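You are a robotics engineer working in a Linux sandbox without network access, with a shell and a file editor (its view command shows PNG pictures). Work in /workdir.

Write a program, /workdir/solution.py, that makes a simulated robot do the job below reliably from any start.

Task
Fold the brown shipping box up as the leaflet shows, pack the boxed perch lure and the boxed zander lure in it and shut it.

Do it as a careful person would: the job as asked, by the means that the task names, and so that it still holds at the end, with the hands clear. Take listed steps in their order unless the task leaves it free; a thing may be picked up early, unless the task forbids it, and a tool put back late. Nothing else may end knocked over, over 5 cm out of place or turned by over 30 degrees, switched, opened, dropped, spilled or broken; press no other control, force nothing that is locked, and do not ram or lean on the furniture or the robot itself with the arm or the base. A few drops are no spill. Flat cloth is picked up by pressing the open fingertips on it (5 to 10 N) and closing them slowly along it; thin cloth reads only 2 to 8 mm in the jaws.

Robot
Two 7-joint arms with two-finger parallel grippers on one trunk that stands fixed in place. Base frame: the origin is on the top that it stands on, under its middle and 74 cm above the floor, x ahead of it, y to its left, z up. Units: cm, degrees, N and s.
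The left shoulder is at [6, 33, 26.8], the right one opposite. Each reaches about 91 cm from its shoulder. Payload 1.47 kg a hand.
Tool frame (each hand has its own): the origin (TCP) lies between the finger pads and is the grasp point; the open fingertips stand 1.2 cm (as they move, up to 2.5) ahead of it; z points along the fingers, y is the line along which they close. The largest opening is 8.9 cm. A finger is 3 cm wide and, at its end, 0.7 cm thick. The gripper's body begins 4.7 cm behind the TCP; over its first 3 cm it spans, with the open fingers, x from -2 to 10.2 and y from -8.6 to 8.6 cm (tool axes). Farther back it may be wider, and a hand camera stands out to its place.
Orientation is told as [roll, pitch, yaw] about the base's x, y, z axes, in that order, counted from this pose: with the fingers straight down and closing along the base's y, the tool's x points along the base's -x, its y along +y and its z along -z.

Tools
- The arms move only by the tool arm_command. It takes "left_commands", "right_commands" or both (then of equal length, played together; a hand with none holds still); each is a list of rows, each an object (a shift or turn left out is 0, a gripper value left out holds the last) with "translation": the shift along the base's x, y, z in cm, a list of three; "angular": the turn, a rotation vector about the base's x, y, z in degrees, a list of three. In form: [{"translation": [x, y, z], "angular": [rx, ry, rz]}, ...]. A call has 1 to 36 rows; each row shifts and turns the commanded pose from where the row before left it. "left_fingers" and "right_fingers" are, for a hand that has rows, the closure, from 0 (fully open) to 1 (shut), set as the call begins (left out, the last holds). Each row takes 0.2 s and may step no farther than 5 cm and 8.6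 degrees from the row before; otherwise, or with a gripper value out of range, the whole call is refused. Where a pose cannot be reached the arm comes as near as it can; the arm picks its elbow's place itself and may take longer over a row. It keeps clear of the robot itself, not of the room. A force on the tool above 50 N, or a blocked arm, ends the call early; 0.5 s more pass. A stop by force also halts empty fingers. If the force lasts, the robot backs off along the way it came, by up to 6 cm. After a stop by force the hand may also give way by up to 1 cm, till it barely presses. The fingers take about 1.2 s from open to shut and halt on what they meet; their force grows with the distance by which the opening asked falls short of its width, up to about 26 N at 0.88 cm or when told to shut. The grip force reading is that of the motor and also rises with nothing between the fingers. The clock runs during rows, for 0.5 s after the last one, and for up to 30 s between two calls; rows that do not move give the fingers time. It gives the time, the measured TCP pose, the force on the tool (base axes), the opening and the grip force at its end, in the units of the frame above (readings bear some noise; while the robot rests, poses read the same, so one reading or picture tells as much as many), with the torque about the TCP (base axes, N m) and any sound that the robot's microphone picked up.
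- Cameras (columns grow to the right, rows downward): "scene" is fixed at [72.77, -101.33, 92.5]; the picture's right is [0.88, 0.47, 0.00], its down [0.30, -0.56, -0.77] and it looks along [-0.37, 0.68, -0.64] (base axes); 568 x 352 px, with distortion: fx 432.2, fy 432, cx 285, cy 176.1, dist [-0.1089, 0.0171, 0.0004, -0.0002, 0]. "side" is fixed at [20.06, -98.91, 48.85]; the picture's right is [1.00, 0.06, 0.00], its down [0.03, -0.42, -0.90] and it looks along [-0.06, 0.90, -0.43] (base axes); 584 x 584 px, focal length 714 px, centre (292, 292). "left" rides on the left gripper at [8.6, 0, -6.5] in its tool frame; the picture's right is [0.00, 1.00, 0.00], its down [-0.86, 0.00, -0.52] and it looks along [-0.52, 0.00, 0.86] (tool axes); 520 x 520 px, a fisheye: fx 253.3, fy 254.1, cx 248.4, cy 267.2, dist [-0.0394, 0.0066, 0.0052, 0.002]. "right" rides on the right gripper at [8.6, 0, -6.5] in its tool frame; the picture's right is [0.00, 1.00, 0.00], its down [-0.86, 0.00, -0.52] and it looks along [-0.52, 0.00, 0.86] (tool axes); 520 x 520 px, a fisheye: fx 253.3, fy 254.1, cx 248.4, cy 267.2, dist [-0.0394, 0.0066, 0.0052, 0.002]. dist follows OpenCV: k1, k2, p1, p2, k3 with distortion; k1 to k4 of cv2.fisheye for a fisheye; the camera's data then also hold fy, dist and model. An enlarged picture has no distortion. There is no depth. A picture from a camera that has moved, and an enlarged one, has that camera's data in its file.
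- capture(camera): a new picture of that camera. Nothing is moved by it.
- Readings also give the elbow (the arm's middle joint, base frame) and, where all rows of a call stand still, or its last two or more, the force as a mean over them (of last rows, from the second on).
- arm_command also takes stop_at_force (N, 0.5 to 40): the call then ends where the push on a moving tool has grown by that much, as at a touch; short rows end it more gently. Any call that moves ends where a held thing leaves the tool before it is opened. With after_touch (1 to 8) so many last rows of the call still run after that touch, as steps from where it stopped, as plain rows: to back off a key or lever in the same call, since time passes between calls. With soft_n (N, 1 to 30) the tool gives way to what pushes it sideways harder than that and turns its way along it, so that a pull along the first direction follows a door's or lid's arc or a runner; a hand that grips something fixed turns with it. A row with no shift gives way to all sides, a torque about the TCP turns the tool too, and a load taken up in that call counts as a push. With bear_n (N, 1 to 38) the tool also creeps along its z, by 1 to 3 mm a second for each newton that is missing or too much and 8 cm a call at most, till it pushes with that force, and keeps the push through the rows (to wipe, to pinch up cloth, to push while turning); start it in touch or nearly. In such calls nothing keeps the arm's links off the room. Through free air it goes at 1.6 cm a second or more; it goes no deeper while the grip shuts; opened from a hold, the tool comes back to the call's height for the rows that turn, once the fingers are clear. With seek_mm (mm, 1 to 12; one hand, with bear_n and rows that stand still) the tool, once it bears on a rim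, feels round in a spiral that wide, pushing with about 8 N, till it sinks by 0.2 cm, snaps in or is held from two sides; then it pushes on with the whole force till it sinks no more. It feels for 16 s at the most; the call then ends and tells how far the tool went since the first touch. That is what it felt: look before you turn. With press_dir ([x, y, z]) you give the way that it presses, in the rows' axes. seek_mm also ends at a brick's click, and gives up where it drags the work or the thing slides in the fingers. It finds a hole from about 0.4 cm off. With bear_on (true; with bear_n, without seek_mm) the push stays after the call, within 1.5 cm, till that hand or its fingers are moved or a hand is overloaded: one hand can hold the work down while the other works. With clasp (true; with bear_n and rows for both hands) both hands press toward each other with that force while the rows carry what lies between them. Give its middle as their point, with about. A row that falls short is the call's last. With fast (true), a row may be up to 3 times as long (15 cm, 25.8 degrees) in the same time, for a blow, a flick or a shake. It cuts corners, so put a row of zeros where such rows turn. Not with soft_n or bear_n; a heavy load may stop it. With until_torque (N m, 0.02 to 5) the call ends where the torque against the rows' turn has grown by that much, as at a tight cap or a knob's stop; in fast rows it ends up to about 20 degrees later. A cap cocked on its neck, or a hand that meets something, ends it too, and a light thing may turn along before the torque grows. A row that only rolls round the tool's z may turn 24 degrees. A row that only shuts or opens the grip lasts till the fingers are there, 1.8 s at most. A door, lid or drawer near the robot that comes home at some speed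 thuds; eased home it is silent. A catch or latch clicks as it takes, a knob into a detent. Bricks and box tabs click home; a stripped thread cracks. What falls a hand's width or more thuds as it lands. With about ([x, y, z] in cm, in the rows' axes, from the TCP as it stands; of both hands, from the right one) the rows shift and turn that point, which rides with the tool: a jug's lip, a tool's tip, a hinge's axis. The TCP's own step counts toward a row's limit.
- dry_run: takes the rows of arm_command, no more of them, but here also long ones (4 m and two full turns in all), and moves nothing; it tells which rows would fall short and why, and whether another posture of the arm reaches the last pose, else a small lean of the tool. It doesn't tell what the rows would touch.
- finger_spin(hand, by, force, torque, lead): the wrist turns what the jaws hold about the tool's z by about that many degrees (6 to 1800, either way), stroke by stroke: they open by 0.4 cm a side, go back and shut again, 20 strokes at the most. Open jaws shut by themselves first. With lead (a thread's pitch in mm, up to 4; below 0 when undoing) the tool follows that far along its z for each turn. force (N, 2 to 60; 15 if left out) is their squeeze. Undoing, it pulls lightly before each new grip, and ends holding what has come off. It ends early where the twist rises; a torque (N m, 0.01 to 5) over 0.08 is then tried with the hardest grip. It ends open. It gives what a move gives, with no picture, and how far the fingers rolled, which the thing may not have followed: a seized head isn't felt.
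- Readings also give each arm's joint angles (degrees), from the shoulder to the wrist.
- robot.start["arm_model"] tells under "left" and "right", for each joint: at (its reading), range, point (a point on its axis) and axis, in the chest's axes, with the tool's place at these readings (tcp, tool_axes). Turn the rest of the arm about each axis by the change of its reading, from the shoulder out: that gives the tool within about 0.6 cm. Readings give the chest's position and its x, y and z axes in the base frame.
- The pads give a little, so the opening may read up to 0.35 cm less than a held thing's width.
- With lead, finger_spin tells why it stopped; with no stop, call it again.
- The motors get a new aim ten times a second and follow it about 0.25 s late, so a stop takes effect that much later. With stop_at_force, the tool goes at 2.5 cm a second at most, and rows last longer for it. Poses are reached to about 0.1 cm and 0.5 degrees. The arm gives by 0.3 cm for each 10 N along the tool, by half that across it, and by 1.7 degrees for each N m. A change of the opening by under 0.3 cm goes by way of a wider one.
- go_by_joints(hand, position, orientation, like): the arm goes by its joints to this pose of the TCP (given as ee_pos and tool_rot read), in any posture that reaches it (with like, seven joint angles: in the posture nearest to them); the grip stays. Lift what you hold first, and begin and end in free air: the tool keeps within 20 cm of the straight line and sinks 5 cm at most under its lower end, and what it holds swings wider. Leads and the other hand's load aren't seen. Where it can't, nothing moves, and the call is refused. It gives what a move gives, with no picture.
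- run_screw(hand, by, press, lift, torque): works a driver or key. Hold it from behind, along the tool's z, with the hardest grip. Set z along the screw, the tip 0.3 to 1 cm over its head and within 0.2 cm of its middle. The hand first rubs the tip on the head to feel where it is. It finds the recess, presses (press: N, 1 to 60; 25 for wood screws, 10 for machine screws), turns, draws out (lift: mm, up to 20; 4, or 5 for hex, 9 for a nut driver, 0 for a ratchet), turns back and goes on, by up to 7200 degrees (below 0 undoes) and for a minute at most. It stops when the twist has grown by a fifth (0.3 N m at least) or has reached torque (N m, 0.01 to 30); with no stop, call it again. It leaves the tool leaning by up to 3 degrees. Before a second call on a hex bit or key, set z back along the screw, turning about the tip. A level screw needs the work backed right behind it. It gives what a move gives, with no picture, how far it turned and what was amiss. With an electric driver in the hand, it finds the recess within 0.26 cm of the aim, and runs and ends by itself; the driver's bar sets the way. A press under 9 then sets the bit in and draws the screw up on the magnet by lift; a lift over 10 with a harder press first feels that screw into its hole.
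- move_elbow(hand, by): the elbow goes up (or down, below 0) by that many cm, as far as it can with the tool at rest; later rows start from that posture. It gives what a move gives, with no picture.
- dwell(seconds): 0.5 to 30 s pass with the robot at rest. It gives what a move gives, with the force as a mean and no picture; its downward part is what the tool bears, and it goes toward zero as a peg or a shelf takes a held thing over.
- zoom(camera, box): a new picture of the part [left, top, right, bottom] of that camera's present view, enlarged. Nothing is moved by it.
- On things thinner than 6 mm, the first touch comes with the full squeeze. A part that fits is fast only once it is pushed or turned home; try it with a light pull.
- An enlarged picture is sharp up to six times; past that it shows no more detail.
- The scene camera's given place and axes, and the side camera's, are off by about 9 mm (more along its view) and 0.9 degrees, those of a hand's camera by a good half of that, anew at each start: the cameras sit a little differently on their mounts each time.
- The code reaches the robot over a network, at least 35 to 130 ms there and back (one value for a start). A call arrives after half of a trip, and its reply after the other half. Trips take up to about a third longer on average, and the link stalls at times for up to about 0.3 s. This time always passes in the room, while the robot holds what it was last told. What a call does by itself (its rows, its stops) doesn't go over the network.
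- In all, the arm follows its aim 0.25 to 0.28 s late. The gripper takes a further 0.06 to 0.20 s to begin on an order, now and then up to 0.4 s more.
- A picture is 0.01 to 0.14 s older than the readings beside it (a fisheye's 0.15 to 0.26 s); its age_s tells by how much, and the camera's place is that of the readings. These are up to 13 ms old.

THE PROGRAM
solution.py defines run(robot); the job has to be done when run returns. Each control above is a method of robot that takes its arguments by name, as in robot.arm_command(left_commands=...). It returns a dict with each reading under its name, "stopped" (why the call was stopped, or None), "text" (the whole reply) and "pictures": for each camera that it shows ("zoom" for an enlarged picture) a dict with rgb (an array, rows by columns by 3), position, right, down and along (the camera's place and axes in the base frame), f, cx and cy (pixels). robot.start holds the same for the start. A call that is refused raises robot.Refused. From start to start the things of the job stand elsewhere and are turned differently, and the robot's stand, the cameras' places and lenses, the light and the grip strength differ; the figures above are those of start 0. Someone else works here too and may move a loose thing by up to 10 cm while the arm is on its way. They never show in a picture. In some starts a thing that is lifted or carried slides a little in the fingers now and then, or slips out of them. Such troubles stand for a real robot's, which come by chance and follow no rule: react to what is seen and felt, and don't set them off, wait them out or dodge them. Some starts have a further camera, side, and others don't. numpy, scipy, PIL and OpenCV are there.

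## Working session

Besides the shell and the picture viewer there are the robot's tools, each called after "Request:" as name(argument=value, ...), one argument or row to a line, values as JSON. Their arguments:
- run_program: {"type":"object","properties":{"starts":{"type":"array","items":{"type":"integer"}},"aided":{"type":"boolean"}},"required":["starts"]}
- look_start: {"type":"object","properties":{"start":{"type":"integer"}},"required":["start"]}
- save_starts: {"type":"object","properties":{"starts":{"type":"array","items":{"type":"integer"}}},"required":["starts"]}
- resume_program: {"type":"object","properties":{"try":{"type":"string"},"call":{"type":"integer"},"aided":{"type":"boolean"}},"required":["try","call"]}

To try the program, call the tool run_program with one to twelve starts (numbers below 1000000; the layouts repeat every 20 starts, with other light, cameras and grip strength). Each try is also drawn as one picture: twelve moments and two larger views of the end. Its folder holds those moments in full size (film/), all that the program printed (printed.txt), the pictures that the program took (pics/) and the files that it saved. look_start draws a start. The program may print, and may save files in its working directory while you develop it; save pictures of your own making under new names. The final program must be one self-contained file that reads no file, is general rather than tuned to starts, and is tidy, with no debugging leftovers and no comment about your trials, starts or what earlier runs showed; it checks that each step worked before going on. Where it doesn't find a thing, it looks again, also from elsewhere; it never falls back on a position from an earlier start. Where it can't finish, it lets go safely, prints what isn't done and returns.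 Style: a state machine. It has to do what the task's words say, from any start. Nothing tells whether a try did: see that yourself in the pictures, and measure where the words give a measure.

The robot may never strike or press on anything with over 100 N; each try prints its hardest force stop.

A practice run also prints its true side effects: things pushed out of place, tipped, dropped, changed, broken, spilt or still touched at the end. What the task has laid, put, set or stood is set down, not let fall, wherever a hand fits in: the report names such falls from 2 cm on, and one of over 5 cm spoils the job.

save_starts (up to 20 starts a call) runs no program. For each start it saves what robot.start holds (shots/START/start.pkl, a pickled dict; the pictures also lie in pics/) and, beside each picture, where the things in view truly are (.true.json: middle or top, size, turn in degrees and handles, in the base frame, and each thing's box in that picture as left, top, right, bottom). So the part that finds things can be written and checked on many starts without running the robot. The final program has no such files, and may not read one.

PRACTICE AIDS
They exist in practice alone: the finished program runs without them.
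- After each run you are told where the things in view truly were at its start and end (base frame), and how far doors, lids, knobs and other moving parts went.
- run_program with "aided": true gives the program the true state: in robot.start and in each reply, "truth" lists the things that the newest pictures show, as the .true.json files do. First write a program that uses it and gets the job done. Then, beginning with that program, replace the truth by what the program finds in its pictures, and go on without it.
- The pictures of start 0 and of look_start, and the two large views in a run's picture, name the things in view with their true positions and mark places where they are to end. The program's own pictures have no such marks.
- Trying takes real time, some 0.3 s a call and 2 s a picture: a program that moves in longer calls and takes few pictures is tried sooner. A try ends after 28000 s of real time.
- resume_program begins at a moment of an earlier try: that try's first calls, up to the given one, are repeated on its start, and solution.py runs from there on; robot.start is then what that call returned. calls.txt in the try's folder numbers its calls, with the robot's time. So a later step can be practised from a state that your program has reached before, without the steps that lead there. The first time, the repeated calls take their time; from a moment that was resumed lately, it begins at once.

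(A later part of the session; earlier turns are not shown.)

```bash
cd /workdir; cat dev/src/a*.py dev/src/b*.py
```

```text
"""Folds the brown shipping box, packs the perch and the zander lure and shuts the lid.

Lengths are in cm, angles in degrees, forces in N; a pose is a 4 x 4 matrix.
The box's own axes: x to its right side, y to its back wall, z up, from the middle of its floor.
"""
import itertools
import math
from collections import Counter
from dataclasses import dataclass, field, replace
from functools import partial

import cv2
import numpy as np
from scipy import ndimage, sparse
from scipy.sparse.csgraph import dijkstra
from scipy.spatial import cKDTree
from scipy.spatial.transform import Rotation

X, Y, Z = np.eye(3)


class Setback(Exception):
    """A step did not go as planned; the job looks again and carries on from what it sees."""


class OutOfReach(Setback):
    """The robot would not take one of these hands where it was sent."""

    def __init__(self, hands):
        super().__init__(f'the {" or ".join(hands)} hand cannot go there')
        self.hands = list(hands)


class Stuck(Exception):
    """The job cannot be finished."""


# ---------------------------------------------------------------- geometry

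def vec(*values):
    return np.array(values, float)


def dot(a, b):
    return np.einsum('...i,...i', a, b)


def length(a):
    return np.sqrt(dot(a, a))


def unit(a):
    return a / (length(a)[..., None] + 1e-12)


def cos_sin(angle):
    return np.cos(np.radians(angle)), np.sin(np.radians(angle))


def wrap(angle):
    return (angle + 180) % 360 - 180


def shift(offset):
    pose = np.tile(np.eye(4), np.shape(offset)[:-1] + (1, 1))
    pose[..., :3, 3] = offset
    return pose


def turn(axis, angle, about=None):
    """The turn(s) by `angle` round a unit axis through `about`."""
    c, s = (np.asarray(v)[..., None, None] for v in cos_sin(angle))
    k = np.zeros((4, 4))
    k[:3, :3] = np.cross(np.eye(3), axis)
    pose = np.eye(4) + s * k + (1 - c) * (k @ k)
    return pose if about is None else shift(about) @ pose @ shift(-about)


def placed(place):
    """The pose(s) of something that lies on the table at (x, y, yaw)."""
    place = np.asarray(place, float)
    return shift(place * (1, 1, 0)) @ turn(Z, place[..., 2])


def apply(pose, points):
    return points @ np.swapaxes(pose[..., :3, :3], -1, -2) + pose[..., None, :3, 3]


def position(pose):
    return pose[..., :3, 3]


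def motion(start, end):
    """The shift and the rotation vector that lead from one pose to another."""
    spin = Rotation.from_matrix(end[..., :3, :3] @ np.swapaxes(start[..., :3, :3], -1, -2))
    return position(end) - position(start), spin.as_rotvec(degrees=True)


def moved(pose, offset, spin):
    result = shift(position(pose) + offset)
    result[..., :3, :3] = Rotation.from_rotvec(spin, degrees=True).as_matrix() @ pose[..., :3, :3]
    return result


def strides(start, end, step, angle):
    """How many moves of at most `step` and `angle` it takes from some poses to others."""
    offset, spin = motion(start, end)
    return max(1, math.ceil(max(length(offset).max() / step, length(spin).max() / angle) - 1e-6))


def filled_in(way, step, angle):
    result = [way[0]]
    for start, end in zip(way, way[1:]):
        (offset, spin), n = motion(start, end), strides(start, end, step, angle)
        result += [moved(start, offset * i / n, spin * i / n) for i in range(1, n + 1)]
    return np.array(result)


def thinned(way, step, angle):
    result = [way[0]]
    for poses in way[1:-1]:
        if strides(result[-1], poses, step, angle) > 1:
            result.append(poses)
    return np.array(result + [way[-1]])


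def side_by_side(ways):
    """Several ways as one list of moments; a way that is shorter stays at its end."""
    return [np.array([way[min(i, len(way) - 1)] for way in ways]) for i in range(max(map(len, ways)))]


def block(xs, ys, zs):
    return vec(*itertools.product(xs, ys, zs))


def segment_distance(points, start, end):
    along = np.clip(dot(points - start, end - start) / dot(end - start, end - start), 0, 1)
    return length(points - start - along[..., None] * (end - start))
# ---------------------------------------------------------------- the robot's shape and reach

SIDE = {'left': 1, 'right': -1}
OTHER = {'left': 'right', 'right': 'left'}
SHOULDER = {hand: vec(6, 33 * side, 26.8) for hand, side in SIDE.items()}
LINKS = vec((0, 0, 0), (0, 0, 29.3), (5.25, 0, 0), (-7.75, 0, 34.25), (0, 0, 0), (-7.6, 0, 9.7), (0, 0, 15))
LOWEST_JOINTS = vec(-170, -110, -170, 55, -170, -90, -170)
HIGHEST_JOINTS = vec(170, 110, 170, 166, 170, 150, 170)
FINGERS_DOWN = np.diag([-1., 1, -1, 1])
WIDEST = 8.9
PAD = 1.55

# Balls that cover the left arm, whose mirror image is the right: (frame, x, y, z, radius).
# Frames 0 to 6 ride on the joints, 7 is the tool.
BALLS = vec((1, 0, 0, 0, 6.5), (1, 0, -8, 0, 5.2), (1, 0, -8, 10, 4.8), (1, 0, 0, 14, 5.8), (1, 0, 0, 26, 5.5),
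            (3, 0, 6, 0, 5.2), (3, 0, -0.5, 0, 5.2), (3, -6.5, 6.5, 8, 4.6), (3, -7.7, 0, 13, 5.5),
            (4, 0, 0, -11, 5.5), (4, 0, 3, 0, 4.5), (4, 0, -3, 0, 4.5), (5, -7.6, 0, 0, 4.5), (5, -7.6, 0, 6, 4.2),
            (7, 0, 0, -15, 4), (7, 0, 2, -11, 3.4), (7, 0, -2, -11, 3.4), (7, 0, 3, -6, 2.8), (7, 0, -3, -6, 2.8),
            (7, -4.4, 0, -10.1, 2.2), (7, 9.2, 0, -8.3, 2.4), (7, 0, 0, -2.5, 2.2), (7, 0, 0, 0.8, 1.7))
BALL_FRAME, RADIUS = BALLS[:, 0].astype(int), BALLS[:, 4]
UPPER_ARM, LOWER_ARM, WRIST_AND_HAND, HAND = slice(0, 5), slice(5, None), slice(10, None), slice(14, None)

# The parts of the robot that never move: (one end, other end, radius).
STAND = [(vec(0, 0, -5), vec(0, 0, 4), 5), (vec(-10, 0, 10), vec(5, 0, 10), 3.2), (vec(0, 0, 10), vec(0, 0, 120), 2),
         (vec(6, 33, -5), vec(6, 33, 18), 6), (vec(6, -33, -5), vec(6, -33, 18), 6)]


def tip_ahead(opening):
    """How far the fingertips stand ahead of the TCP, from the fingers' linkage."""
    angle = math.acos((opening / 2 - 0.9) / 5.5) - math.atan2(4.204, 3.547)
    return 3.547 * math.sin(angle) + 4.204 * math.cos(angle) - 2.99


def finger(point, out, lean=0, corner=0, tilt=0, opening=0):
    """The tool pose with the fingertips at `point` and the camera toward `out`.

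    The hand leans toward `out` by `lean` and is tilted round `out` by `tilt`, which leaves the lower tip at that height;
    `corner` picks the pad's edge that is at the point: -1 away from the camera, 1 toward it.
    """
    pose = np.eye(4)
    pose[:3, :3] = np.column_stack([out, np.cross(-Z, out), -Z])
    tip = vec(corner * PAD, 0, tip_ahead(opening))
    rise = (opening / 2 + 0.68) * abs(cos_sin(tilt)[1])
    return shift(point + rise * Z) @ turn(out, tilt) @ turn(np.cross(Z, out), lean) @ pose @ shift(-tip)


def arm_frames(hand, joints):
    pose, frames = shift(SHOULDER[hand]), []
    for j, link in enumerate(LINKS):
        pose = pose @ turn(Y if j % 2 else -SIDE[hand] * Z, joints[..., j])
        frames.append(pose)
        pose = pose @ shift(link)
    return np.stack(frames + [pose @ turn(Z, 180)], -3)


def tool_pose(hand, joints):
    return arm_frames(hand, joints)[..., 7, :, :]


def arm_balls(hand, joints):
    frames = arm_frames(hand, joints)[..., BALL_FRAME, :3, :]
    return dot(frames[..., :3], BALLS[:, None, 1:4] * (1, SIDE[hand], 1)) + frames[..., 3]


def joints_for(hand, pose, swivel, wrist, shoulder=-1):
    """The joints for a tool pose, with the elbow swung inboard by `swivel`.

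    `wrist` and `shoulder` (1 or -1) pick among the ways to bend these joints; wrist -1 reaches nearer.
    """
    tool_x, tool_z = pose[..., :3, 0], pose[..., :3, 2]
    swivel, wrist, shoulder = (np.asarray(value)[..., None] for value in (swivel, wrist, shoulder))
    flange = position(pose) - 24.7 * tool_z - SHOULDER[hand]
    centre = flange - wrist * 7.6 * unit(flange * (1, 1, 0))
    upper, fore = 29.77, 35.12
    c, s = cos_sin(swivel * SIDE[hand])
    for _ in range(7):
        bend = np.arccos(np.clip((dot(centre, centre) - upper ** 2 - fore ** 2) / (2 * upper * fore), -1, 1))
        elbow = bend + math.radians(22.91)
        rise = (math.radians(10.16) + np.arctan2(fore * np.sin(bend), upper + fore * np.cos(bend)))[..., None]
        line = unit(centre)
        level = unit(np.cross(Z, line))
        y4 = c * level + s * np.cross(line, level)
        up = np.cross(line, y4)
        z5 = line * np.cos(rise - elbow[..., None]) + up * np.sin(rise - elbow[..., None])
        y6 = wrist * unit(np.cross(z5, tool_z))
        x6 = np.cross(y6, tool_z)
        before, centre = centre, flange + 7.6 * x6
    z3 = line * np.cos(rise) + up * np.sin(rise)
    y2 = shoulder * unit(np.cross(Z, z3))
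    sign = -SIDE[hand]
    joints = np.degrees(np.stack([
        sign * np.arctan2(-y2[..., 0], y2[..., 1]), shoulder[..., 0] * np.arccos(np.clip(z3[..., 2], -1, 1)),
        sign * np.arctan2(-dot(y4, np.cross(y2, z3)), dot(y4, y2)), elbow,
        sign * np.arctan2(-dot(y6, np.cross(y4, z5)), dot(y6, y4)), wrist[..., 0] * np.arccos(np.clip(dot(z5, tool_z), -1, 1)),
        sign * np.arctan2(-dot(tool_x, y6), -dot(tool_x, x6))], -1))
    return np.where(length(centre - before)[..., None] < 0.5, joints, 180.)


def postures(hand, pose):
    joints = joints_for(hand, pose, *block((0, 12, 24, 36, 50, 65), (1, -1), (1, -1)).T)
    return joints[joint_room(joints) > 0]


def follow(hand, joints, poses):
    """The joints along the tool's way when the arm turns them as little as it can, for several first postures."""
    way = []
    for n, pose in enumerate(poses):
        for _ in range(0 if n and np.allclose(pose, poses[n - 1]) else 3):
            frames = arm_frames(hand, joints)
            offset, spin = motion(frames[:, 7], pose)
            axes = np.stack([frames[:, j, :3, 1] if j % 2 else -SIDE[hand] * frames[:, j, :3, 2] for j in range(7)], 1)
            effect = np.concatenate([np.cross(axes, position(frames[:, 7:]) - position(frames[:, :7])), 20 * axes], 2)
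            error = np.concatenate([offset, 20 * np.radians(spin)], 1)[..., None]
            change = effect @ np.linalg.solve(effect.transpose(0, 2, 1) @ effect + 0.5 * np.eye(6), error)
            joints = joints + np.degrees(change[..., 0])
        way.append(np.where(length(error[..., 0])[:, None] < 0.6, joints, 180.))
    return np.stack(way, 1)


def joint_room(joints):
    """The room to the nearest joint limit; 3 degrees count as much as 1 cm."""
    return np.minimum(joints - LOWEST_JOINTS, HIGHEST_JOINTS - joints).min(-1) / 3


def wrist_room(joints):
    """The room to a stretched wrist, where the arm follows a way badly."""
    return (np.abs(joints[..., 5]) - 10) / 3


def ball_gaps(balls, others, mine=slice(None), theirs=slice(None)):
    a, b = balls[..., mine, :], others[..., theirs, :]
    squares = dot(a, a)[..., :, None] + dot(b, b)[..., None, :] - 2 * a @ np.swapaxes(b, -1, -2)
    return np.sqrt(np.abs(squares)) - RADIUS[mine, None] - RADIUS[theirs]


def stand_distance(points):
    return np.min([segment_distance(points, start, end) - radius for start, end, radius in STAND], 0)


def own_room(balls):
    """How clear an arm is of the robot's stand and of itself."""
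    stand = (stand_distance(balls[..., LOWER_ARM, :]) - RADIUS[LOWER_ARM]).min(-1)
    return np.minimum(stand, ball_gaps(balls, balls, WRIST_AND_HAND, UPPER_ARM).min((-1, -2))) - 1


def mutual_room(balls, others, together):
    """How clear the arms are of each other. Hands that work `together` have ways laid out to miss each other."""
    gaps = ball_gaps(balls, others) - 1.5
    if together:
        gaps[..., HAND.start - 2:, HAND.start - 2:] = np.inf
    return gaps.min((-1, -2))


# ---------------------------------------------------------------- driving the robot

class Hands:
    """Sends moves as poses and keeps the latest readings."""

    def __init__(self, robot):
        self.robot = robot
        self.reading = robot.start
        self.heard = ''
        self.aim = {hand: self.pose(hand) for hand in SIDE}

    def pose(self, hand):
        pose = shift(vec(*self.reading[hand + '_ee_pos']))
        pose[:3, :3] = Rotation.from_euler('xyz', self.reading[hand + '_tool_rot'], degrees=True).as_matrix()
        return pose @ FINGERS_DOWN

    def joints(self, hand):
        return vec(*self.reading[hand + '_joint angles'])

    def force(self, hand):
        return vec(*self.reading[hand + '_force'])

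    def opening(self, hand):
        return float(np.clip(self.reading[hand + '_opening'], 0, WIDEST))

    def call(self, tool, **arguments):
        try:
            reply = getattr(self.robot, tool)(**arguments)
        except self.robot.Refused as refusal:
            if 'hand' in arguments:
                raise OutOfReach([arguments['hand']]) from None
            raise Setback(f'{tool} was refused: {refusal}') from None
        if 'left_ee_pos' in reply:
            self.reading = reply
        self.heard += str(reply.get('heard') or '')
        return reply

    @staticmethod
    def rows(way):
        return [{'translation': offset.tolist(), 'angular': spin.tolist()} for offset, spin in zip(*motion(way[:-1], way[1:]))]

    def check_reach(self, ways):
        """Asks the robot whether the hands can go these ways."""
        some = {hand: way[np.linspace(0, len(way) - 1, min(len(way), 36)).astype(int)] for hand, way in ways.items()}
        reply = self.call('dry_run', **{hand + '_commands': self.rows(np.array([self.aim[hand], *way])) for hand, way in some.items()})
        short = [hand for hand in ways if f'{hand} hand would fall short' in reply['text']]
        if short:
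            raise OutOfReach(short)

    def move(self, ways, step=3., angle=8., opening=None, rest=0, **options):
        """Plays the hands' lists of poses together. Returns whether a touch that was asked for ended it."""
        moments = filled_in(side_by_side([[self.aim[hand], *way] for hand, way in ways.items()]), step, angle)
        rows = {hand: self.rows(way) + [{'translation': [0, 0, 0]}] * rest for hand, way in zip(ways, moments.swapaxes(0, 1))}
        fingers = {hand + '_fingers': 1 - width / WIDEST for hand, width in (opening or {}).items()}
        for first in range(0, max(map(len, rows.values())), 36):
            commands = {hand + '_commands': listed[first:first + 36] for hand, listed in rows.items()}
            reply = self.call('arm_command', **commands, **(fingers if first == 0 else {}), **options)
            short = 'out of reach' in reply['text']
            if short or reply['stopped']:
                self.aim.update({hand: self.pose(hand) for hand in ways})
                if short:
                    raise OutOfReach(ways)
                if 'stop_at_force' not in options or 'blocked' in reply['stopped']:
                    raise Setback(reply['stopped'])
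                return True
        self.aim.update({hand: self.pose(hand) if 'bear_n' in options else way[-1] for hand, way in ways.items()})
        return False

    def open(self, widths):
        """Sets the fingers of the hands that are not that wide open already."""
        widths = {hand: width for hand, width in widths.items() if abs(width - self.opening(hand)) > 0.3}
        if widths:
            self.move({hand: [self.aim[hand]] for hand in widths}, opening=widths, rest=4)

    def jump(self, hand, joints, pose=None):
        """Goes straight by the joints."""
        pose = tool_pose(hand, joints) if pose is None else pose
        angles = Rotation.from_matrix((pose @ FINGERS_DOWN)[:3, :3]).as_euler('xyz', degrees=True)
        reply = self.call('go_by_joints', hand=hand, position=position(pose).tolist(),
                          orientation=angles.tolist(), like=joints.tolist())
        self.aim[hand] = self.pose(hand) if reply['stopped'] else pose
        if reply['stopped']:
            raise Setback(reply['stopped'])

    def wait(self, seconds):
        self.call('dwell', seconds=seconds)
        self.aim.update({hand: self.pose(hand) for hand in SIDE if length(self.force(hand)) < 2.5})
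```

```bash
cd /workdir; cat dev/src/c*.py dev/src/d*.py dev/src/f*.py
```

```text
# ---------------------------------------------------------------- the room and ways through it

MAP_CORNER, MAP_SHAPE = vec(-45, -90), (125, 181)
MAP = np.stack([*np.indices(MAP_SHAPE) + MAP_CORNER[:, None, None], np.zeros(MAP_SHAPE)], -1)
TALL, LOW = 28, 3


def signed_distance(inside):
    """For each map cell, how far it lies outside the marked cells."""
    if not inside.any():
        return np.full(MAP_SHAPE, 100.)
    return np.where(inside, 0.5 - ndimage.distance_transform_edt(inside), ndimage.distance_transform_edt(~inside) - 0.5)


def cells_at(points):
    cells = np.zeros(MAP_SHAPE, bool)
    cells[tuple(np.clip(np.round(points[:, :2] - MAP_CORNER), 0, np.subtract(MAP_SHAPE, 1)).astype(int).T)] = True
    return cells


def on_map(values, points):
    cells = np.moveaxis(points[..., :2] - MAP_CORNER, -1, 0)
    return ndimage.map_coordinates(values, cells.reshape(2, -1), order=1, mode='nearest').reshape(cells.shape[1:])


class Room:
    """Distances to the table's edge, to tall things (the leaflet) and to low ones (the board with the lures).

    Walls and shelves may stand close by, so the arms keep within the span that is known to be free.
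    """

    def __init__(self, hands):
        self.off_table = np.full(MAP_SHAPE, -100.)
        self.tall, self.low = signed_distance(MAP[..., 0] > 49), np.full(MAP_SHAPE, 100.)
        self.span = vec(-45, 45)
        for hand in SIDE:
            self.widen(arm_balls(hand, hands.joints(hand))[1:, 1], RADIUS[1:] - 1)

    def widen(self, ys, margin):
        self.span = vec(min(self.span[0], np.min(ys - margin)), max(self.span[1], np.max(ys + margin)))

    def clearance(self, balls, picking=False):
        balls, radius = balls[..., 1:, :], RADIUS[1:]
        x, y, z = np.moveaxis(balls, -1, 0)
        room = np.minimum(np.minimum(y - self.span[0], self.span[1] - y), x + 23)
        room = np.minimum(room, np.maximum(on_map(self.tall, balls), z - TALL) - 1.5)
        low = np.maximum(on_map(self.low, balls), z - LOW) - 0.7
        if picking:
            low[..., -2:] = np.inf
        return (np.minimum(room, low) - radius).min(-1)


def straight_enough(hand, start, end):
    """Whether the robot takes this move by the joints as it is, without a way round of its own."""
    way = position(tool_pose(hand, np.linspace(start, end, 12)))
    return segment_distance(way, way[0], way[-1] + 1e-3).max() < 15 and way[:, 2].min() > min(way[[0, -1], 2]) - 3.5


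def route(start, goal, clearance):
    """Joint waypoints from start to goal that keep clear, by two points on the way at most; None if there are none."""
    lacking = np.minimum(clearance(np.array([start, goal])), 0)

    def free(starts, ends):
        (starts, ends), live = np.broadcast_arrays(starts, ends), np.arange(max(len(starts), len(ends)))
        for steps in (1, 5, 30):
            joints = starts[live] + np.linspace(1, 0, steps, endpoint=False)[:, None, None] * (ends - starts)[live]
            nearness = np.clip(1.3 - length(joints[..., None, :] - (start, goal)) / 40, 0, 1)
            live = live[(clearance(joints) > nearness @ lacking - 0.3).all((0, 2))] if len(live) else live
        return live

    if len(free(start[None], goal[None])):
        return [goal]
    random = np.random.default_rng(0)
    for spread in (8, 16, 25, 35, 50):
        vias = start + random.uniform(0, 1, (200, 1)) * (goal - start) + random.normal(0, spread, (200, 7))
        a, b = (vias[part.ravel()] for part in np.meshgrid(free(start[None], vias), free(goal[None], vias)))
        shortest = np.argsort(length(a - start) + length(b - a) + length(goal - b) + 40 * (a != b).any(1))[:200]
        for n in shortest[free(a[shortest], b[shortest])]:
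            return [a[n], b[n], goal][int(np.array_equal(a[n], b[n])):]
    return None


def travel(hands, hand, waypoints, pose):
    legs = [hands.joints(hand), *waypoints]
    while len(legs) > 1:
        if straight_enough(hand, legs[0], legs[1]):
            legs.pop(0)
            hands.jump(hand, legs[0], pose if len(legs) == 1 else None)
        else:
            legs.insert(1, (legs[0] + legs[1]) / 2)
# ---------------------------------------------------------------- the box and the lures

class Shape:
    """Flat convex panels, each given as (parent, outline) and hinged on its outline's first edge."""

    def __init__(self, panels, height, thickness):
        self.names = list(panels)
        self.parents = [self.names.index(parent or name) for name, (parent, _) in panels.items()]
        self.outlines = [vec(*[(x, y, height) for x, y in outline]) for _, outline in panels.values()]
        self.height, self.thickness = height, thickness
        self.inward = [self.inward_normals(outline) for outline in self.outlines]
        self.rims = [self.spaced(outline, 1.5)[0] for outline in self.outlines]
        marks = [self.edge_marks(i) for i in range(len(panels))]
        self.marks, self.tangents, self.hinged = (np.concatenate(part) for part in zip(*marks))
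        self.owner = np.repeat(np.arange(len(panels)), [len(part[0]) for part in marks])

    @staticmethod
    def inward_normals(outline):
        normals = unit(np.cross(Z, np.roll(outline, -1, 0) - outline))
        return normals * np.sign(dot(normals, outline.mean(0) - outline))[:, None]

    @staticmethod
    def spaced(outline, gap, phase=0.):
        """Points along an outline, with the direction and the number of their edge."""
        edges = np.roll(outline, -1, 0) - outline
        counts = np.maximum(np.round(length(edges) / gap), 1).astype(int)
        edge = np.repeat(np.arange(len(outline)), counts)
        shares = np.concatenate([(np.arange(n) + phase) / n for n in counts])
        return outline[edge] + shares[:, None] * edges[edge], unit(edges)[edge], edge

    def edge_marks(self, i):
        points, tangents, edge = self.spaced(self.outlines[i], 0.8, 0.5)
        keep = np.ones(len(points), bool)
        for child, parent in enumerate(self.parents):
            if parent == i != child:
                keep &= segment_distance(points, *self.outlines[child][:2]) > 0.2
        return points[keep], tangents[keep], (edge[keep] == 0) & (i > 0)

    def frames(self, angles):
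        """Each panel's pose, for points given as on the flat blank."""
        frames = [np.eye(4)]
        for i, name in enumerate(self.names[1:], 1):
            fold = turn(np.cross(self.inward[i][0], Z), angles[name], self.outlines[i][0]) if angles.get(name) else np.eye(4)
            frames.append(frames[self.parents[i]] @ fold)
        return np.array(frames)

    def covers(self, i, points, margin=0.):
        return (dot(points[..., None, :] - self.outlines[i], self.inward[i]) > -margin).all(-1)

    def surface(self, angles, gap=2.5):
        """Points spread over all panels, and the panel of each."""
        points, owners = [], []
        for i, frame in enumerate(self.frames(angles)):
            low, high = self.outlines[i].min(0), self.outlines[i].max(0)
            grid = block(*[np.linspace(low[k] + 0.3, high[k] - 0.3, round((high - low)[k] / gap) + 1) for k in (0, 1)], low[2:])
            points.append(apply(frame, grid[self.covers(i, grid)]))
            owners += [i] * len(points[-1])
        return np.concatenate(points), np.array(owners)


def band(half_width, near, far):
    return [(-half_width, near), (half_width, near), (half_width, far), (-half_width, far)]


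def mirrored(outline, across, along=1):
    return [(x * across, y * along) for x, y in outline]


ACROSS = {'right': 1, 'left': -1}
ALONG = {'front': -1, 'back': 1}
BLANK = Shape({
    'floor': (None, band(9.4, -6.65, 6.65)),
    **{f'{side} side': ('floor', mirrored([(9.4, -6.3), (9.4, 6.3), (15.5, 6.3), (15.5, -6.3)], u))
       for side, u in ACROSS.items()},
    **{f'{side} {end} ear': (f'{side} side', mirrored([(9.7, 6.3), (15.4, 6.3), (15.4, 10.8), (14.55, 12.25), (9.7, 12.25)], u, v))
       for side, u in ACROSS.items() for end, v in ALONG.items()},
    'front wall': ('floor', band(9.5, -6.65, -12.75)),
    'wall top': ('front wall', band(9.1, -12.75, -13.45)),
    'inner wall': ('wall top', [(-9.1, -13.45), (9.1, -13.45), (8.85, -19.45), (-8.85, -19.45)]),
    'back wall': ('floor', band(9.5, 6.65, 12.75)),
    'lid': ('back wall', band(8.97, 12.75, 25.05)),
    'flap': ('lid', [(-8.3, 25.05), (8.3, 25.05), (7.3, 30.3), (-7.3, 30.3)]),
    **{f'{side} wing': ('lid', mirrored([(8.97, 24.3), (8.97, 13.35), (10.2, 13.6), (11.5, 14.6), (12.8, 16.2), (13.7, 17.8),
                                         (14.25, 19.5), (14.25, 22.2)], u)) for side, u in ACROSS.items()},
}, height=0.15, thickness=0.3)

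# A lure lies in a clear case on a coloured card; the card is what the cameras see.
CASE = vec(14.5, 4.8, 2)
CARD = Shape({'card': (None, band(7.1, -2.25, 2.25))}, height=0.2, thickness=0)
BOARD = Shape({'board': (None, band(9.5, -13.5, 13.5))}, height=0.5, thickness=1)
BOARD_TOP = 0.9


@dataclass
class Thing:
    """Where a thing lies (x, y, yaw), on what height, and how far its panels are folded."""
    name: str
    shape: Shape
    place: np.ndarray = None
    level: float = 0.
    angles: dict = field(default_factory=dict)

    @property
    def pose(self):
        return shift(self.level * Z) @ placed(self.place)

    def frames(self):
        return self.pose @ self.shape.frames(self.angles)

    def footprint(self, margin=0.):
        """The map cells under the thing."""
        return ndimage.distance_transform_edt(~cells_at(apply(self.pose, self.shape.surface(self.angles, 0.6)[0]))) <= margin

    def changed(self, place=None, **angles):
        return replace(self, place=self.place if place is None else place, angles={**self.angles, **angles})
# ---------------------------------------------------------------- mapping the table

def disc(radius):
    return cv2.getStructuringElement(cv2.MORPH_ELLIPSE, (2 * radius + 1,) * 2)


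def hull(cells):
    result = np.zeros(MAP_SHAPE, np.uint8)
    if cells.any():
        cv2.fillConvexPoly(result, cv2.convexHull(np.argwhere(cells)[:, ::-1].astype(np.int32)), 1)
    return result > 0


def map_table(eyes, pictures, things):
    """The table is the convex patch of its own colour round the robot's feet and the things on it."""
    bare = ndimage.binary_opening(eyes.evidence('table', pictures, 0) > 0.3, disc(1)) & (np.abs(MAP[..., 1]) < 46)
    feet = segment_distance(MAP, SHOULDER['left'] * (1, 1, 0), SHOULDER['right'] * (1, 1, 0)) < 6
    labels = ndimage.label(bare | feet | things)[0]
    return hull((labels == labels[feet][0]) & (bare | feet))


def map_leaflet(pictures, free):
    """The leaflet stands on, or hides, the largest patch of cells that the pictures show as covered with print."""
    printed = np.zeros(MAP_SHAPE, bool)
    for picture in pictures:
        lines = cv2.dilate(cv2.morphologyEx(picture.bright, cv2.MORPH_BLACKHAT, disc(3)), disc(2))
        values, shown = picture.at(lines * cv2.erode(picture.clear, disc(4), borderValue=0), MAP)
        printed |= shown & free & (values > 0.17)
    labels, count = ndimage.label(ndimage.binary_dilation(printed, disc(5)))
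    sizes = np.bincount(labels[printed], minlength=count + 1)
    return hull(printed & (labels == sizes.argmax()) & (sizes.max() > 60))


def chart(room, eyes, pictures, box, board):
    """Enters the table's edge, the leaflet and the board into the room's maps.

    The board lies at the end of the table that meets the wall; the other end is open.
    """
    things = box.footprint(3) | board.footprint(3)
    table = map_table(eyes, pictures, things)
    feet = np.min([length((MAP - shoulder)[..., :2]) for shoulder in SHOULDER.values()], 0) < 11
    room.off_table = signed_distance(table)
    room.tall = signed_distance(map_leaflet(pictures, ndimage.binary_erosion(table, disc(2)) & ~things & ~feet))
    room.low = signed_distance(board.footprint())
    room.widen(apply(board.pose, BOARD.outlines[0])[:, 1], 4.5)
    room.widen(-65 * np.sign(board.place[1]), 0)
```

```bash
cd /workdir; cat dev/src/g*.py
```

```text
# ---------------------------------------------------------------- how each step is done
# A recipe tells a crew its poses in the axes of the thing worked on. It is rehearsed first and then played.

WORKER, HELPER = 'worker', 'helper'
WALL = 6.1
GRIP_DEPTH = 1.4
DRAG_SHARE = 0.7


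def backed(pose, distance=12):
    return pose @ shift(-distance * Z)


def beside(hinge, out, tilt=0):
    """Poses of an upright finger with a corner of its tip `r` out from a hinge and `z` above the table."""
    return lambda r, z, lean=0, corner=-1: finger(hinge + r * out + z * Z, out, lean, corner, tilt)


def on_panel(angle, reach):
    """Where the underside of a folded panel is, `reach` from its hinge: (out, up)."""
    c, s = cos_sin(angle)
    return reach * c + 0.15 * s, 0.15 + reach * s - 0.15 * c


def holding(x, y, camera, lean=np.zeros(3)):
    """A finger that holds the card down at (x, y); `lean` is a level vector as long as the hand's angle from upright."""
    point = vec(x, y, 0.3)
    return turn(np.cross(Z, unit(lean)), length(lean), point) @ finger(point, camera)


def lift_by_edge(crew, at, out, width, start, preload, tighten):
    """Presses a fingertip against a panel's edge and takes it up along its arc till it is steep enough to be pushed."""
    r, rise = width * vec(*cos_sin(max(start, 0)))
    crew.lower(WORKER, at(r + 0.8, 0.6))
    crew.work(at(r + 0.8, -0.9), step=0.1, stop_at_force=2)
    table = -0.9 + crew.shortfall()[2]
    r -= 0.2
    for _ in range(5):
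        crew.work(at(r, table - 0.03), step=0.2, rest=2)
        missing = preload - crew.push(out)
        if missing < 1.5:
            break
        r -= np.clip(missing / 25, 0.1, 0.5)
    radius, first = math.hypot(r, rise), math.atan2(rise, r)
    angles = np.degrees(first + np.r_[0.21:2.6:0.21, 2.85:radius:0.33] / radius)
    arc = [on_panel(angle, radius - tighten * angle / 56) for angle in angles[angles < 56]]
    crew.work(*[at(r, table - rise + z) for r, z in arc])


def crease(crew, panel, hinge, out, width, top, force, holder, tilt):
    """Raises a panel and bends it on to `top` degrees; the card springs back by some two fifths of that."""
    at, start, reach = beside(hinge, out, tilt), crew.angle(panel), 0.7 * width
    crew.begin(at(width + 1.5, 10), backed(holder))
    crew.hold(holder, force)
    if start < 35:
        lift_by_edge(crew, at, out, width, start, preload=12, tighten=0.3)
    else:
        crew.lower(WORKER, at(width + 0.5, reach))
    arc = [at(*on_panel(angle, reach), 8 * (angle - 90) / (top - 90)) for angle in np.linspace(90, top, 8)]
    crew.work(at(0.45 * width, reach + 0.1), at(0.25 * width, reach), *arc, step=0.6)
    crew.wait(4)
    crew.work(*arc[-2::-1], at(1, reach), at(2.5, 5), at(3, 12), step=1.5)
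    crew.move({HELPER: [backed(holder)]})


def fold_ear(crew, u, v, holder, spin):
    """Sweeps an ear inward, then sets its side upright again."""
    def side(r, z):
        return beside(9.4 * u * X, u * X)(r, z) @ turn(Z, spin)

    def at(x, y, z=0.7):
        return finger(vec(u * x, v * (y + 0.63), z), u * X, tilt=-22 * u * v) @ turn(Z, spin)

    def behind(angle):
        along, inward = on_panel(angle, 4.3)
        return at(9.55 - inward - PAD, 6.3 + along)

    crew.begin(at(16.5, 9.5, 9), backed(holder))
    crew.hold(holder, 22)
    crew.lower(WORKER, at(16.5, 9.5))
    crew.work(at(12, 10.2), at(10, 10.4), at(8.2, 9.9), at(6.8, 8.6), *map(behind, np.linspace(90, 154, 7)), step=1)
    crew.wait(4)
    crew.work(*map(behind, np.linspace(140, 80, 5)), at(4.5, 8.5, 9), side(2.5, 10), side(2.5, 4), step=1.4)
    crew.work(side(-0.3, 4), step=1, rest=6)
    crew.work(side(2, 4), side(3, 12), step=1.5)
    crew.move({HELPER: [backed(holder)]})


def fold_front(crew, u, holder):
    """Raises the front wall, rolls the inner wall over the ears and presses its tabs into their slots."""
    at = beside(vec(u, -6.65, 0), -Y)

    def rolling(angle):
        reach, lean = (np.interp(angle, (0, 45, 90, 120, 150), values) for values in ((4, 3.2, 4.2, 5, 5.75), (0, 0, 30, 27, 13)))
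        c, s = cos_sin(angle)
        gap = 0.15 + PAD * abs(cos_sin(lean + angle - 90)[1])
        return at(-0.7 - reach * s + gap * c, 6.25 + reach * c + gap * s, lean, corner=0)

    crew.begin(at(14.3, 10), backed(holder))
    crew.hold(holder, 34)
    lift_by_edge(crew, at, -Y, 12.8, 0, preload=7.5, tighten=0.15)
    crew.work(at(6.3, 9.8), at(4.5, 9.5), at(3, 10), at(0.1, 10), step=0.6, rest=2)
    crew.work(*map(rolling, np.linspace(0, 150, 21)), step=0.5, angle=4, rest=2)
    crew.work(at(-3.1, 0.65, 8, 1), step=0.3, angle=3)
    # The tabs rub on the floor and the box yields, so the last of the push goes by feel.
    crew.work(at(-2.5, 0.7, 6, 1), at(-1.8, 1.1, 2, 1), at(-0.5, 1.4, 0, 1), at(0.3, 1.5, 0, 1), step=0.12, rest=2)
    crew.work(at(2.2, 1.5, 0, 1), step=0.1, stop_at_force=8)
    r = 2.2 - crew.shortfall()[1]
    crew.work(at(r + 0.5, 0.8, 0, 1), at(r - 0.7, 0.7, 0, 1), step=0.15)
    crew.work(at(-2.2, 2.5, 6, 1), at(-2.2, 7.5, 6, 1), at(r - 0.3, 7.5, corner=0), step=1)
    crew.work(at(r - 0.3, 5.75, corner=0), step=0.15, rest=4)
    crew.work(at(r - 0.3, 8, corner=0), at(2, 12))
    crew.move({HELPER: [backed(holder)]})


def raise_back(crew, u, holder):
    """Takes the lid by a wing and swings it up with the back wall; the wing pivots a little between the pads."""
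    start = max(crew.angle('back wall'), 0)

    def at(angle, back=0):
        pinch = apply(turn(X, angle, vec(0, 6.65, 0.15)), vec((8.97 * u, 18.9, 3.3)))[0]
        return backed(finger(pinch, -Y, 0.75 * angle - 20), back - 1.8)

    crew.begin(at(start, 11), backed(holder), opening=2.6)
    crew.hold(holder, 22)
    crew.lower(WORKER, at(start))
    crew.work(at(start), opening=0, rest=3)
    crew.work(*map(at, np.linspace(start, 88, 22)))
    crew.wait(4)
    crew.work(*map(at, np.linspace(88, 52, 8)))
    crew.work(at(52), opening=2.6, rest=3)
    crew.work(at(52, 12))
    crew.move({HELPER: [backed(holder)]})


def shut_lid(crew, tilt):
    """One hand backs the front wall while the other brings the lid over; the first then tucks the flap in and presses."""
    def front(y, z, lean):
        return finger(vec(0, y, z), -Y, lean, corner=-1, tilt=-0.4 * tilt, opening=3)

    def under(wall, lid, lean, reach=3.8):
        y, z = WALL * vec(*cos_sin(wall)) + on_panel(wall + lid, reach)
        return finger(vec(0, 6.65 + y, z), Y, lean, corner=-1, tilt=tilt)

    def over(lid):
        return under(90, lid, max(28 - 0.4 * lid, 0))

    def on_flap(lid, flap, reach, gap=0):
        y, z = 12.25 * vec(*cos_sin(90 + lid)) + on_panel(90 + lid + flap, reach)
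        return front(6.65 + y - gap, WALL + z, 5)

    low, flap = min(crew.angle('back wall'), 45) - 11, crew.angle('flap')
    crew.begin(shift(vec(0, 3, 10)) @ under(low, 0, 42, 14), front(-8.5, 12, 25), opening=0, helper_opening=3)
    crew.lower(HELPER, front(-8, 4.8, 25))
    crew.move({HELPER: [front(-6.85, 4.8, 25)]}, step=0.5)
    crew.work(under(low, 0, 42, 14), under(low + 2, 0, 42, 10.5), step=1.5)
    crew.work(under(45, 0, 42, 10.5), under(55, 0, 42, 9.5), under(65, 0, 42, 7), under(75, 1, 38, 4.5),
              under(83, 2, 33), under(90, 3, 28), step=0.8, rest=2)
    crew.work(*map(over, np.linspace(6, 60, 17)), step=0.3, rest=8)
    crew.move({HELPER: [front(-10, 5.5, 22), front(-10, 11, 12), on_flap(60, flap - 15, 4.2, 1), on_flap(60, flap, 4.2)]},
              step=1.5, angle=5, rest=2)
    tuck = [(60, 88, 4.1), (60, 98, 3.9), (60, 110, 3.7), (63, 110, 3.5), (66, 109, 3.3), (70, 106, 3), (73, 103, 2.7)]
    crew.move({WORKER: [over(lid) for lid, _, _ in tuck] + [over(77)], HELPER: [on_flap(*each) for each in tuck]}, step=0.2, rest=2)
    crew.move({HELPER: [front(-6.6, 7.6, 8), front(-6.6, 12.5, 8), front(-4.4, 12.5, 8)]}, step=1)
    crew.move({HELPER: [front(-4.4, 9, 8)]}, step=0.4, rest=2)
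    crew.work(shift(vec(0, 2, 6)) @ over(77), shift(vec(0, 4, 10)) @ over(77), step=1)
    crew.move({HELPER: [front(-4.4, 6.3, 8)]}, step=0.2)
    crew.wait(4)
    crew.move({HELPER: [front(-4.4, 7.3, 8)]}, step=0.2)
    crew.move({HELPER: [front(-6, 16, 8)]}, step=1.5)


def case_grip(way, slant):
    """The grip across a case's middle, with the camera one `way` along it and the hand slanting along it."""
    return finger(vec(0, 0, CASE[2] - GRIP_DEPTH + abs(slant) / 55), way * X, slant, opening=CASE[1])


def pick_case(crew, way, slant):
    grip = case_grip(way, slant)
    crew.begin(backed(grip, 9), opening=6.8)
    crew.lower(WORKER, grip)
    crew.work(grip, opening=0, rest=3)
    crew.work(backed(grip, 5), step=1)


def put_case(crew, way, edge, lean, slant=0):
    """Sets a case down on its back edge, the hand leaning clear of the front wall or of the case before it."""
    def at(y, z, lean=lean):
        return shift(vec(0, y, z)) @ turn(X, -lean) @ shift(-CASE[1] / 2 * Y) @ case_grip(way, slant)

    ahead = 0.4 * (edge > 3)
    crew.begin(at(edge - ahead, 9, 0), opening=None)
    crew.work(at(edge - ahead, 7.5), angle=4)
    crew.lower(WORKER, at(edge - ahead, 1.4))
    crew.work(at(edge, 0.9), at(edge, -0.3), step=0.1, stop_at_force=2)
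    down = at(edge, -0.3 + crew.shortfall()[2])
    crew.work(down, opening=CASE[1] + 0.8, rest=4)
    crew.work(backed(down, 3), step=0.5)
    crew.work(backed(down, 8), at(0, 14, 0))


def slide_box(crew, grip, way):
    """Takes the box by a raised wall and slides it over the table through the poses of `way`."""
    crew.begin(backed(grip, 9), opening=3.6)
    crew.lower(WORKER, grip)
    crew.work(grip, opening=0, rest=4)
    crew.work(*way @ grip, step=1.6, angle=6, rest=2)
    crew.work(way[-1] @ grip, opening=3.6, rest=3)
    crew.work(way[-1] @ backed(grip, 11))


def drag_blank(crew, press, offset):
    """Draws the flat blank along under a fingertip, which gains on it as it goes."""
    end = shift(offset / DRAG_SHARE) @ press
    crew.begin(backed(press))
    crew.lower(WORKER, backed(press, 0.9))
    crew.work(backed(press, 0.9), rest=6, bear_n=8, bear_on=True)
    crew.stands_on(end)
    crew.work(end, step=0.6, bear_n=8)
    crew.work(backed(end, 16))


def stand_by(crew, pose, helper=None):
    crew.begin(*[pose, helper][:1 + (helper is not None)], opening=WIDEST, helper_opening=WIDEST)


@dataclass
class Step:
    """A step, the recipes that can do it, the angles that it should leave and the limits that it is checked by."""
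    name: str
    recipes: list
    leaves: dict = field(default_factory=dict)
    limits: dict = field(default_factory=dict)
    lure: str = None
    hands: tuple = tuple(SIDE)


def sideways_creases(u, y, **details):
    """Ways to crease a panel at the box's side, with the hands leaning apart or alike to suit where the arms come from."""
    ways = [(holding(-5 * u, y, -u * X, -10 * u * X), 0)]
    for v in (1, -1):
        ways += [(holding(-2.5 * u, y, -v * Y, 14 * v * Y), 15 * u * v), (holding(-4.2 * u, y, -v * Y, -14 * v * Y), 15 * u * v),
                 (holding(-4.2 * u, y, -v * Y, 14 * v * Y), 0)]
    return [partial(crease, out=u * X, holder=holder, tilt=tilt, **details) for holder, tilt in ways]


def side_step(side, u):
    panel = f'{side} side'
    recipes = sideways_creases(u, 0, panel=panel, hinge=9.4 * u * X, width=WALL, top=158, force=22)
    return Step(f'raise the {panel}', recipes, {panel: 88, **{f'{side} {end} ear': -24 for end in ALONG}}, {panel: (78, 105)})


def ear_step(side, end):
    panel, u, v = f'{side} {end} ear', ACROSS[side], ALONG[end]
    ways = [(holding(-5 * u, 0, -u * X, -10 * u * X), 0), (holding(-5.3 * u, -1.3 * v, -u * X, vec(-2 * u, 12 * v, 0)), 0),
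            (holding(-3 * u, -10.5 * v, v * Y), 180), (holding(3 * u, -10.5 * v, -v * Y, -14 * v * Y), 180)]
    recipes = [partial(fold_ear, u=u, v=v, holder=holder, spin=spin) for holder, spin in ways]
    return Step(f'fold the {panel} in', recipes, {panel: 87}, {panel: (75, 105)})


def front_step():
    recipes = [partial(fold_front, u=u, holder=holder) for u in (1, -1)
               for holder in (holding(-1.5 * u, 3.2, Y, vec(-8 * u, 12, 0)), holding(-u, 4, -u * X, 20 * Y))]
    return Step('fold the front wall', recipes, {'front wall': 90, 'wall top': 86, 'inner wall': 94},
                {'front wall': (82, 98), 'inner wall': (80, 105)})


def wing_step(side, u):
    panel = f'{side} wing'
    recipes = sideways_creases(u, 20, panel=panel, hinge=vec(8.97 * u, 20.85, 0), width=5.28, top=162, force=26)
    return Step(f'crease the {panel}', recipes, {panel: 92}, {panel: (82, 110)})


def flap_step():
    recipes = [partial(crease, panel='flap', hinge=vec(-2 * u, 25.05, 0), out=Y, width=5.25, top=138, force=30, holder=holder, tilt=0)
               for u in (1, -1) for holder in (holding(0.5 * u, 16.5, u * X, -18 * Y), holding(0, 16.5, -Y, -22 * Y))]
    return Step('crease the flap', recipes, {'flap': 77}, {'flap': (60, 110)})


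def back_step():
    recipes = [partial(raise_back, u=u, holder=holder) for u in (1, -1)
               for holder in (holding(-3 * u, -2, -Y, vec(-6 * u, -6, 0)), holding(-3 * u, -2, Y, -8 * Y), holding(-3.5 * u, -2, Y, vec(-2 * u, 10, 0)))]
    return Step('raise the back wall', recipes, {'back wall': 39}, {'back wall': (28, 100)})


def pack_step(lure, edge, lean):
    return Step(f'pack the {lure} lure', [partial(put_case, way=way, edge=edge, lean=lean) for way in (1, -1)], lure=lure)


def stages():
    """The job's stages in their order; the steps within a stage may come in any order."""
    return [[side_step(side, u) for side, u in ACROSS.items()],
            [ear_step(side, end) for side in ACROSS for end in ALONG],
            [front_step()],
            [*(wing_step(side, u) for side, u in ACROSS.items()), flap_step()],
            [back_step()],
            [pack_step('perch', 0.2, 20)],
            [pack_step('zander', 5.5, 15)],
            [Step('shut the lid', [partial(shut_lid, tilt=tilt) for tilt in (0, 20, -20)],
                  {'back wall': 90, 'lid': 90, 'flap': 90}, {'lid': (84, 98), 'back wall': (82, 98)})]]
```

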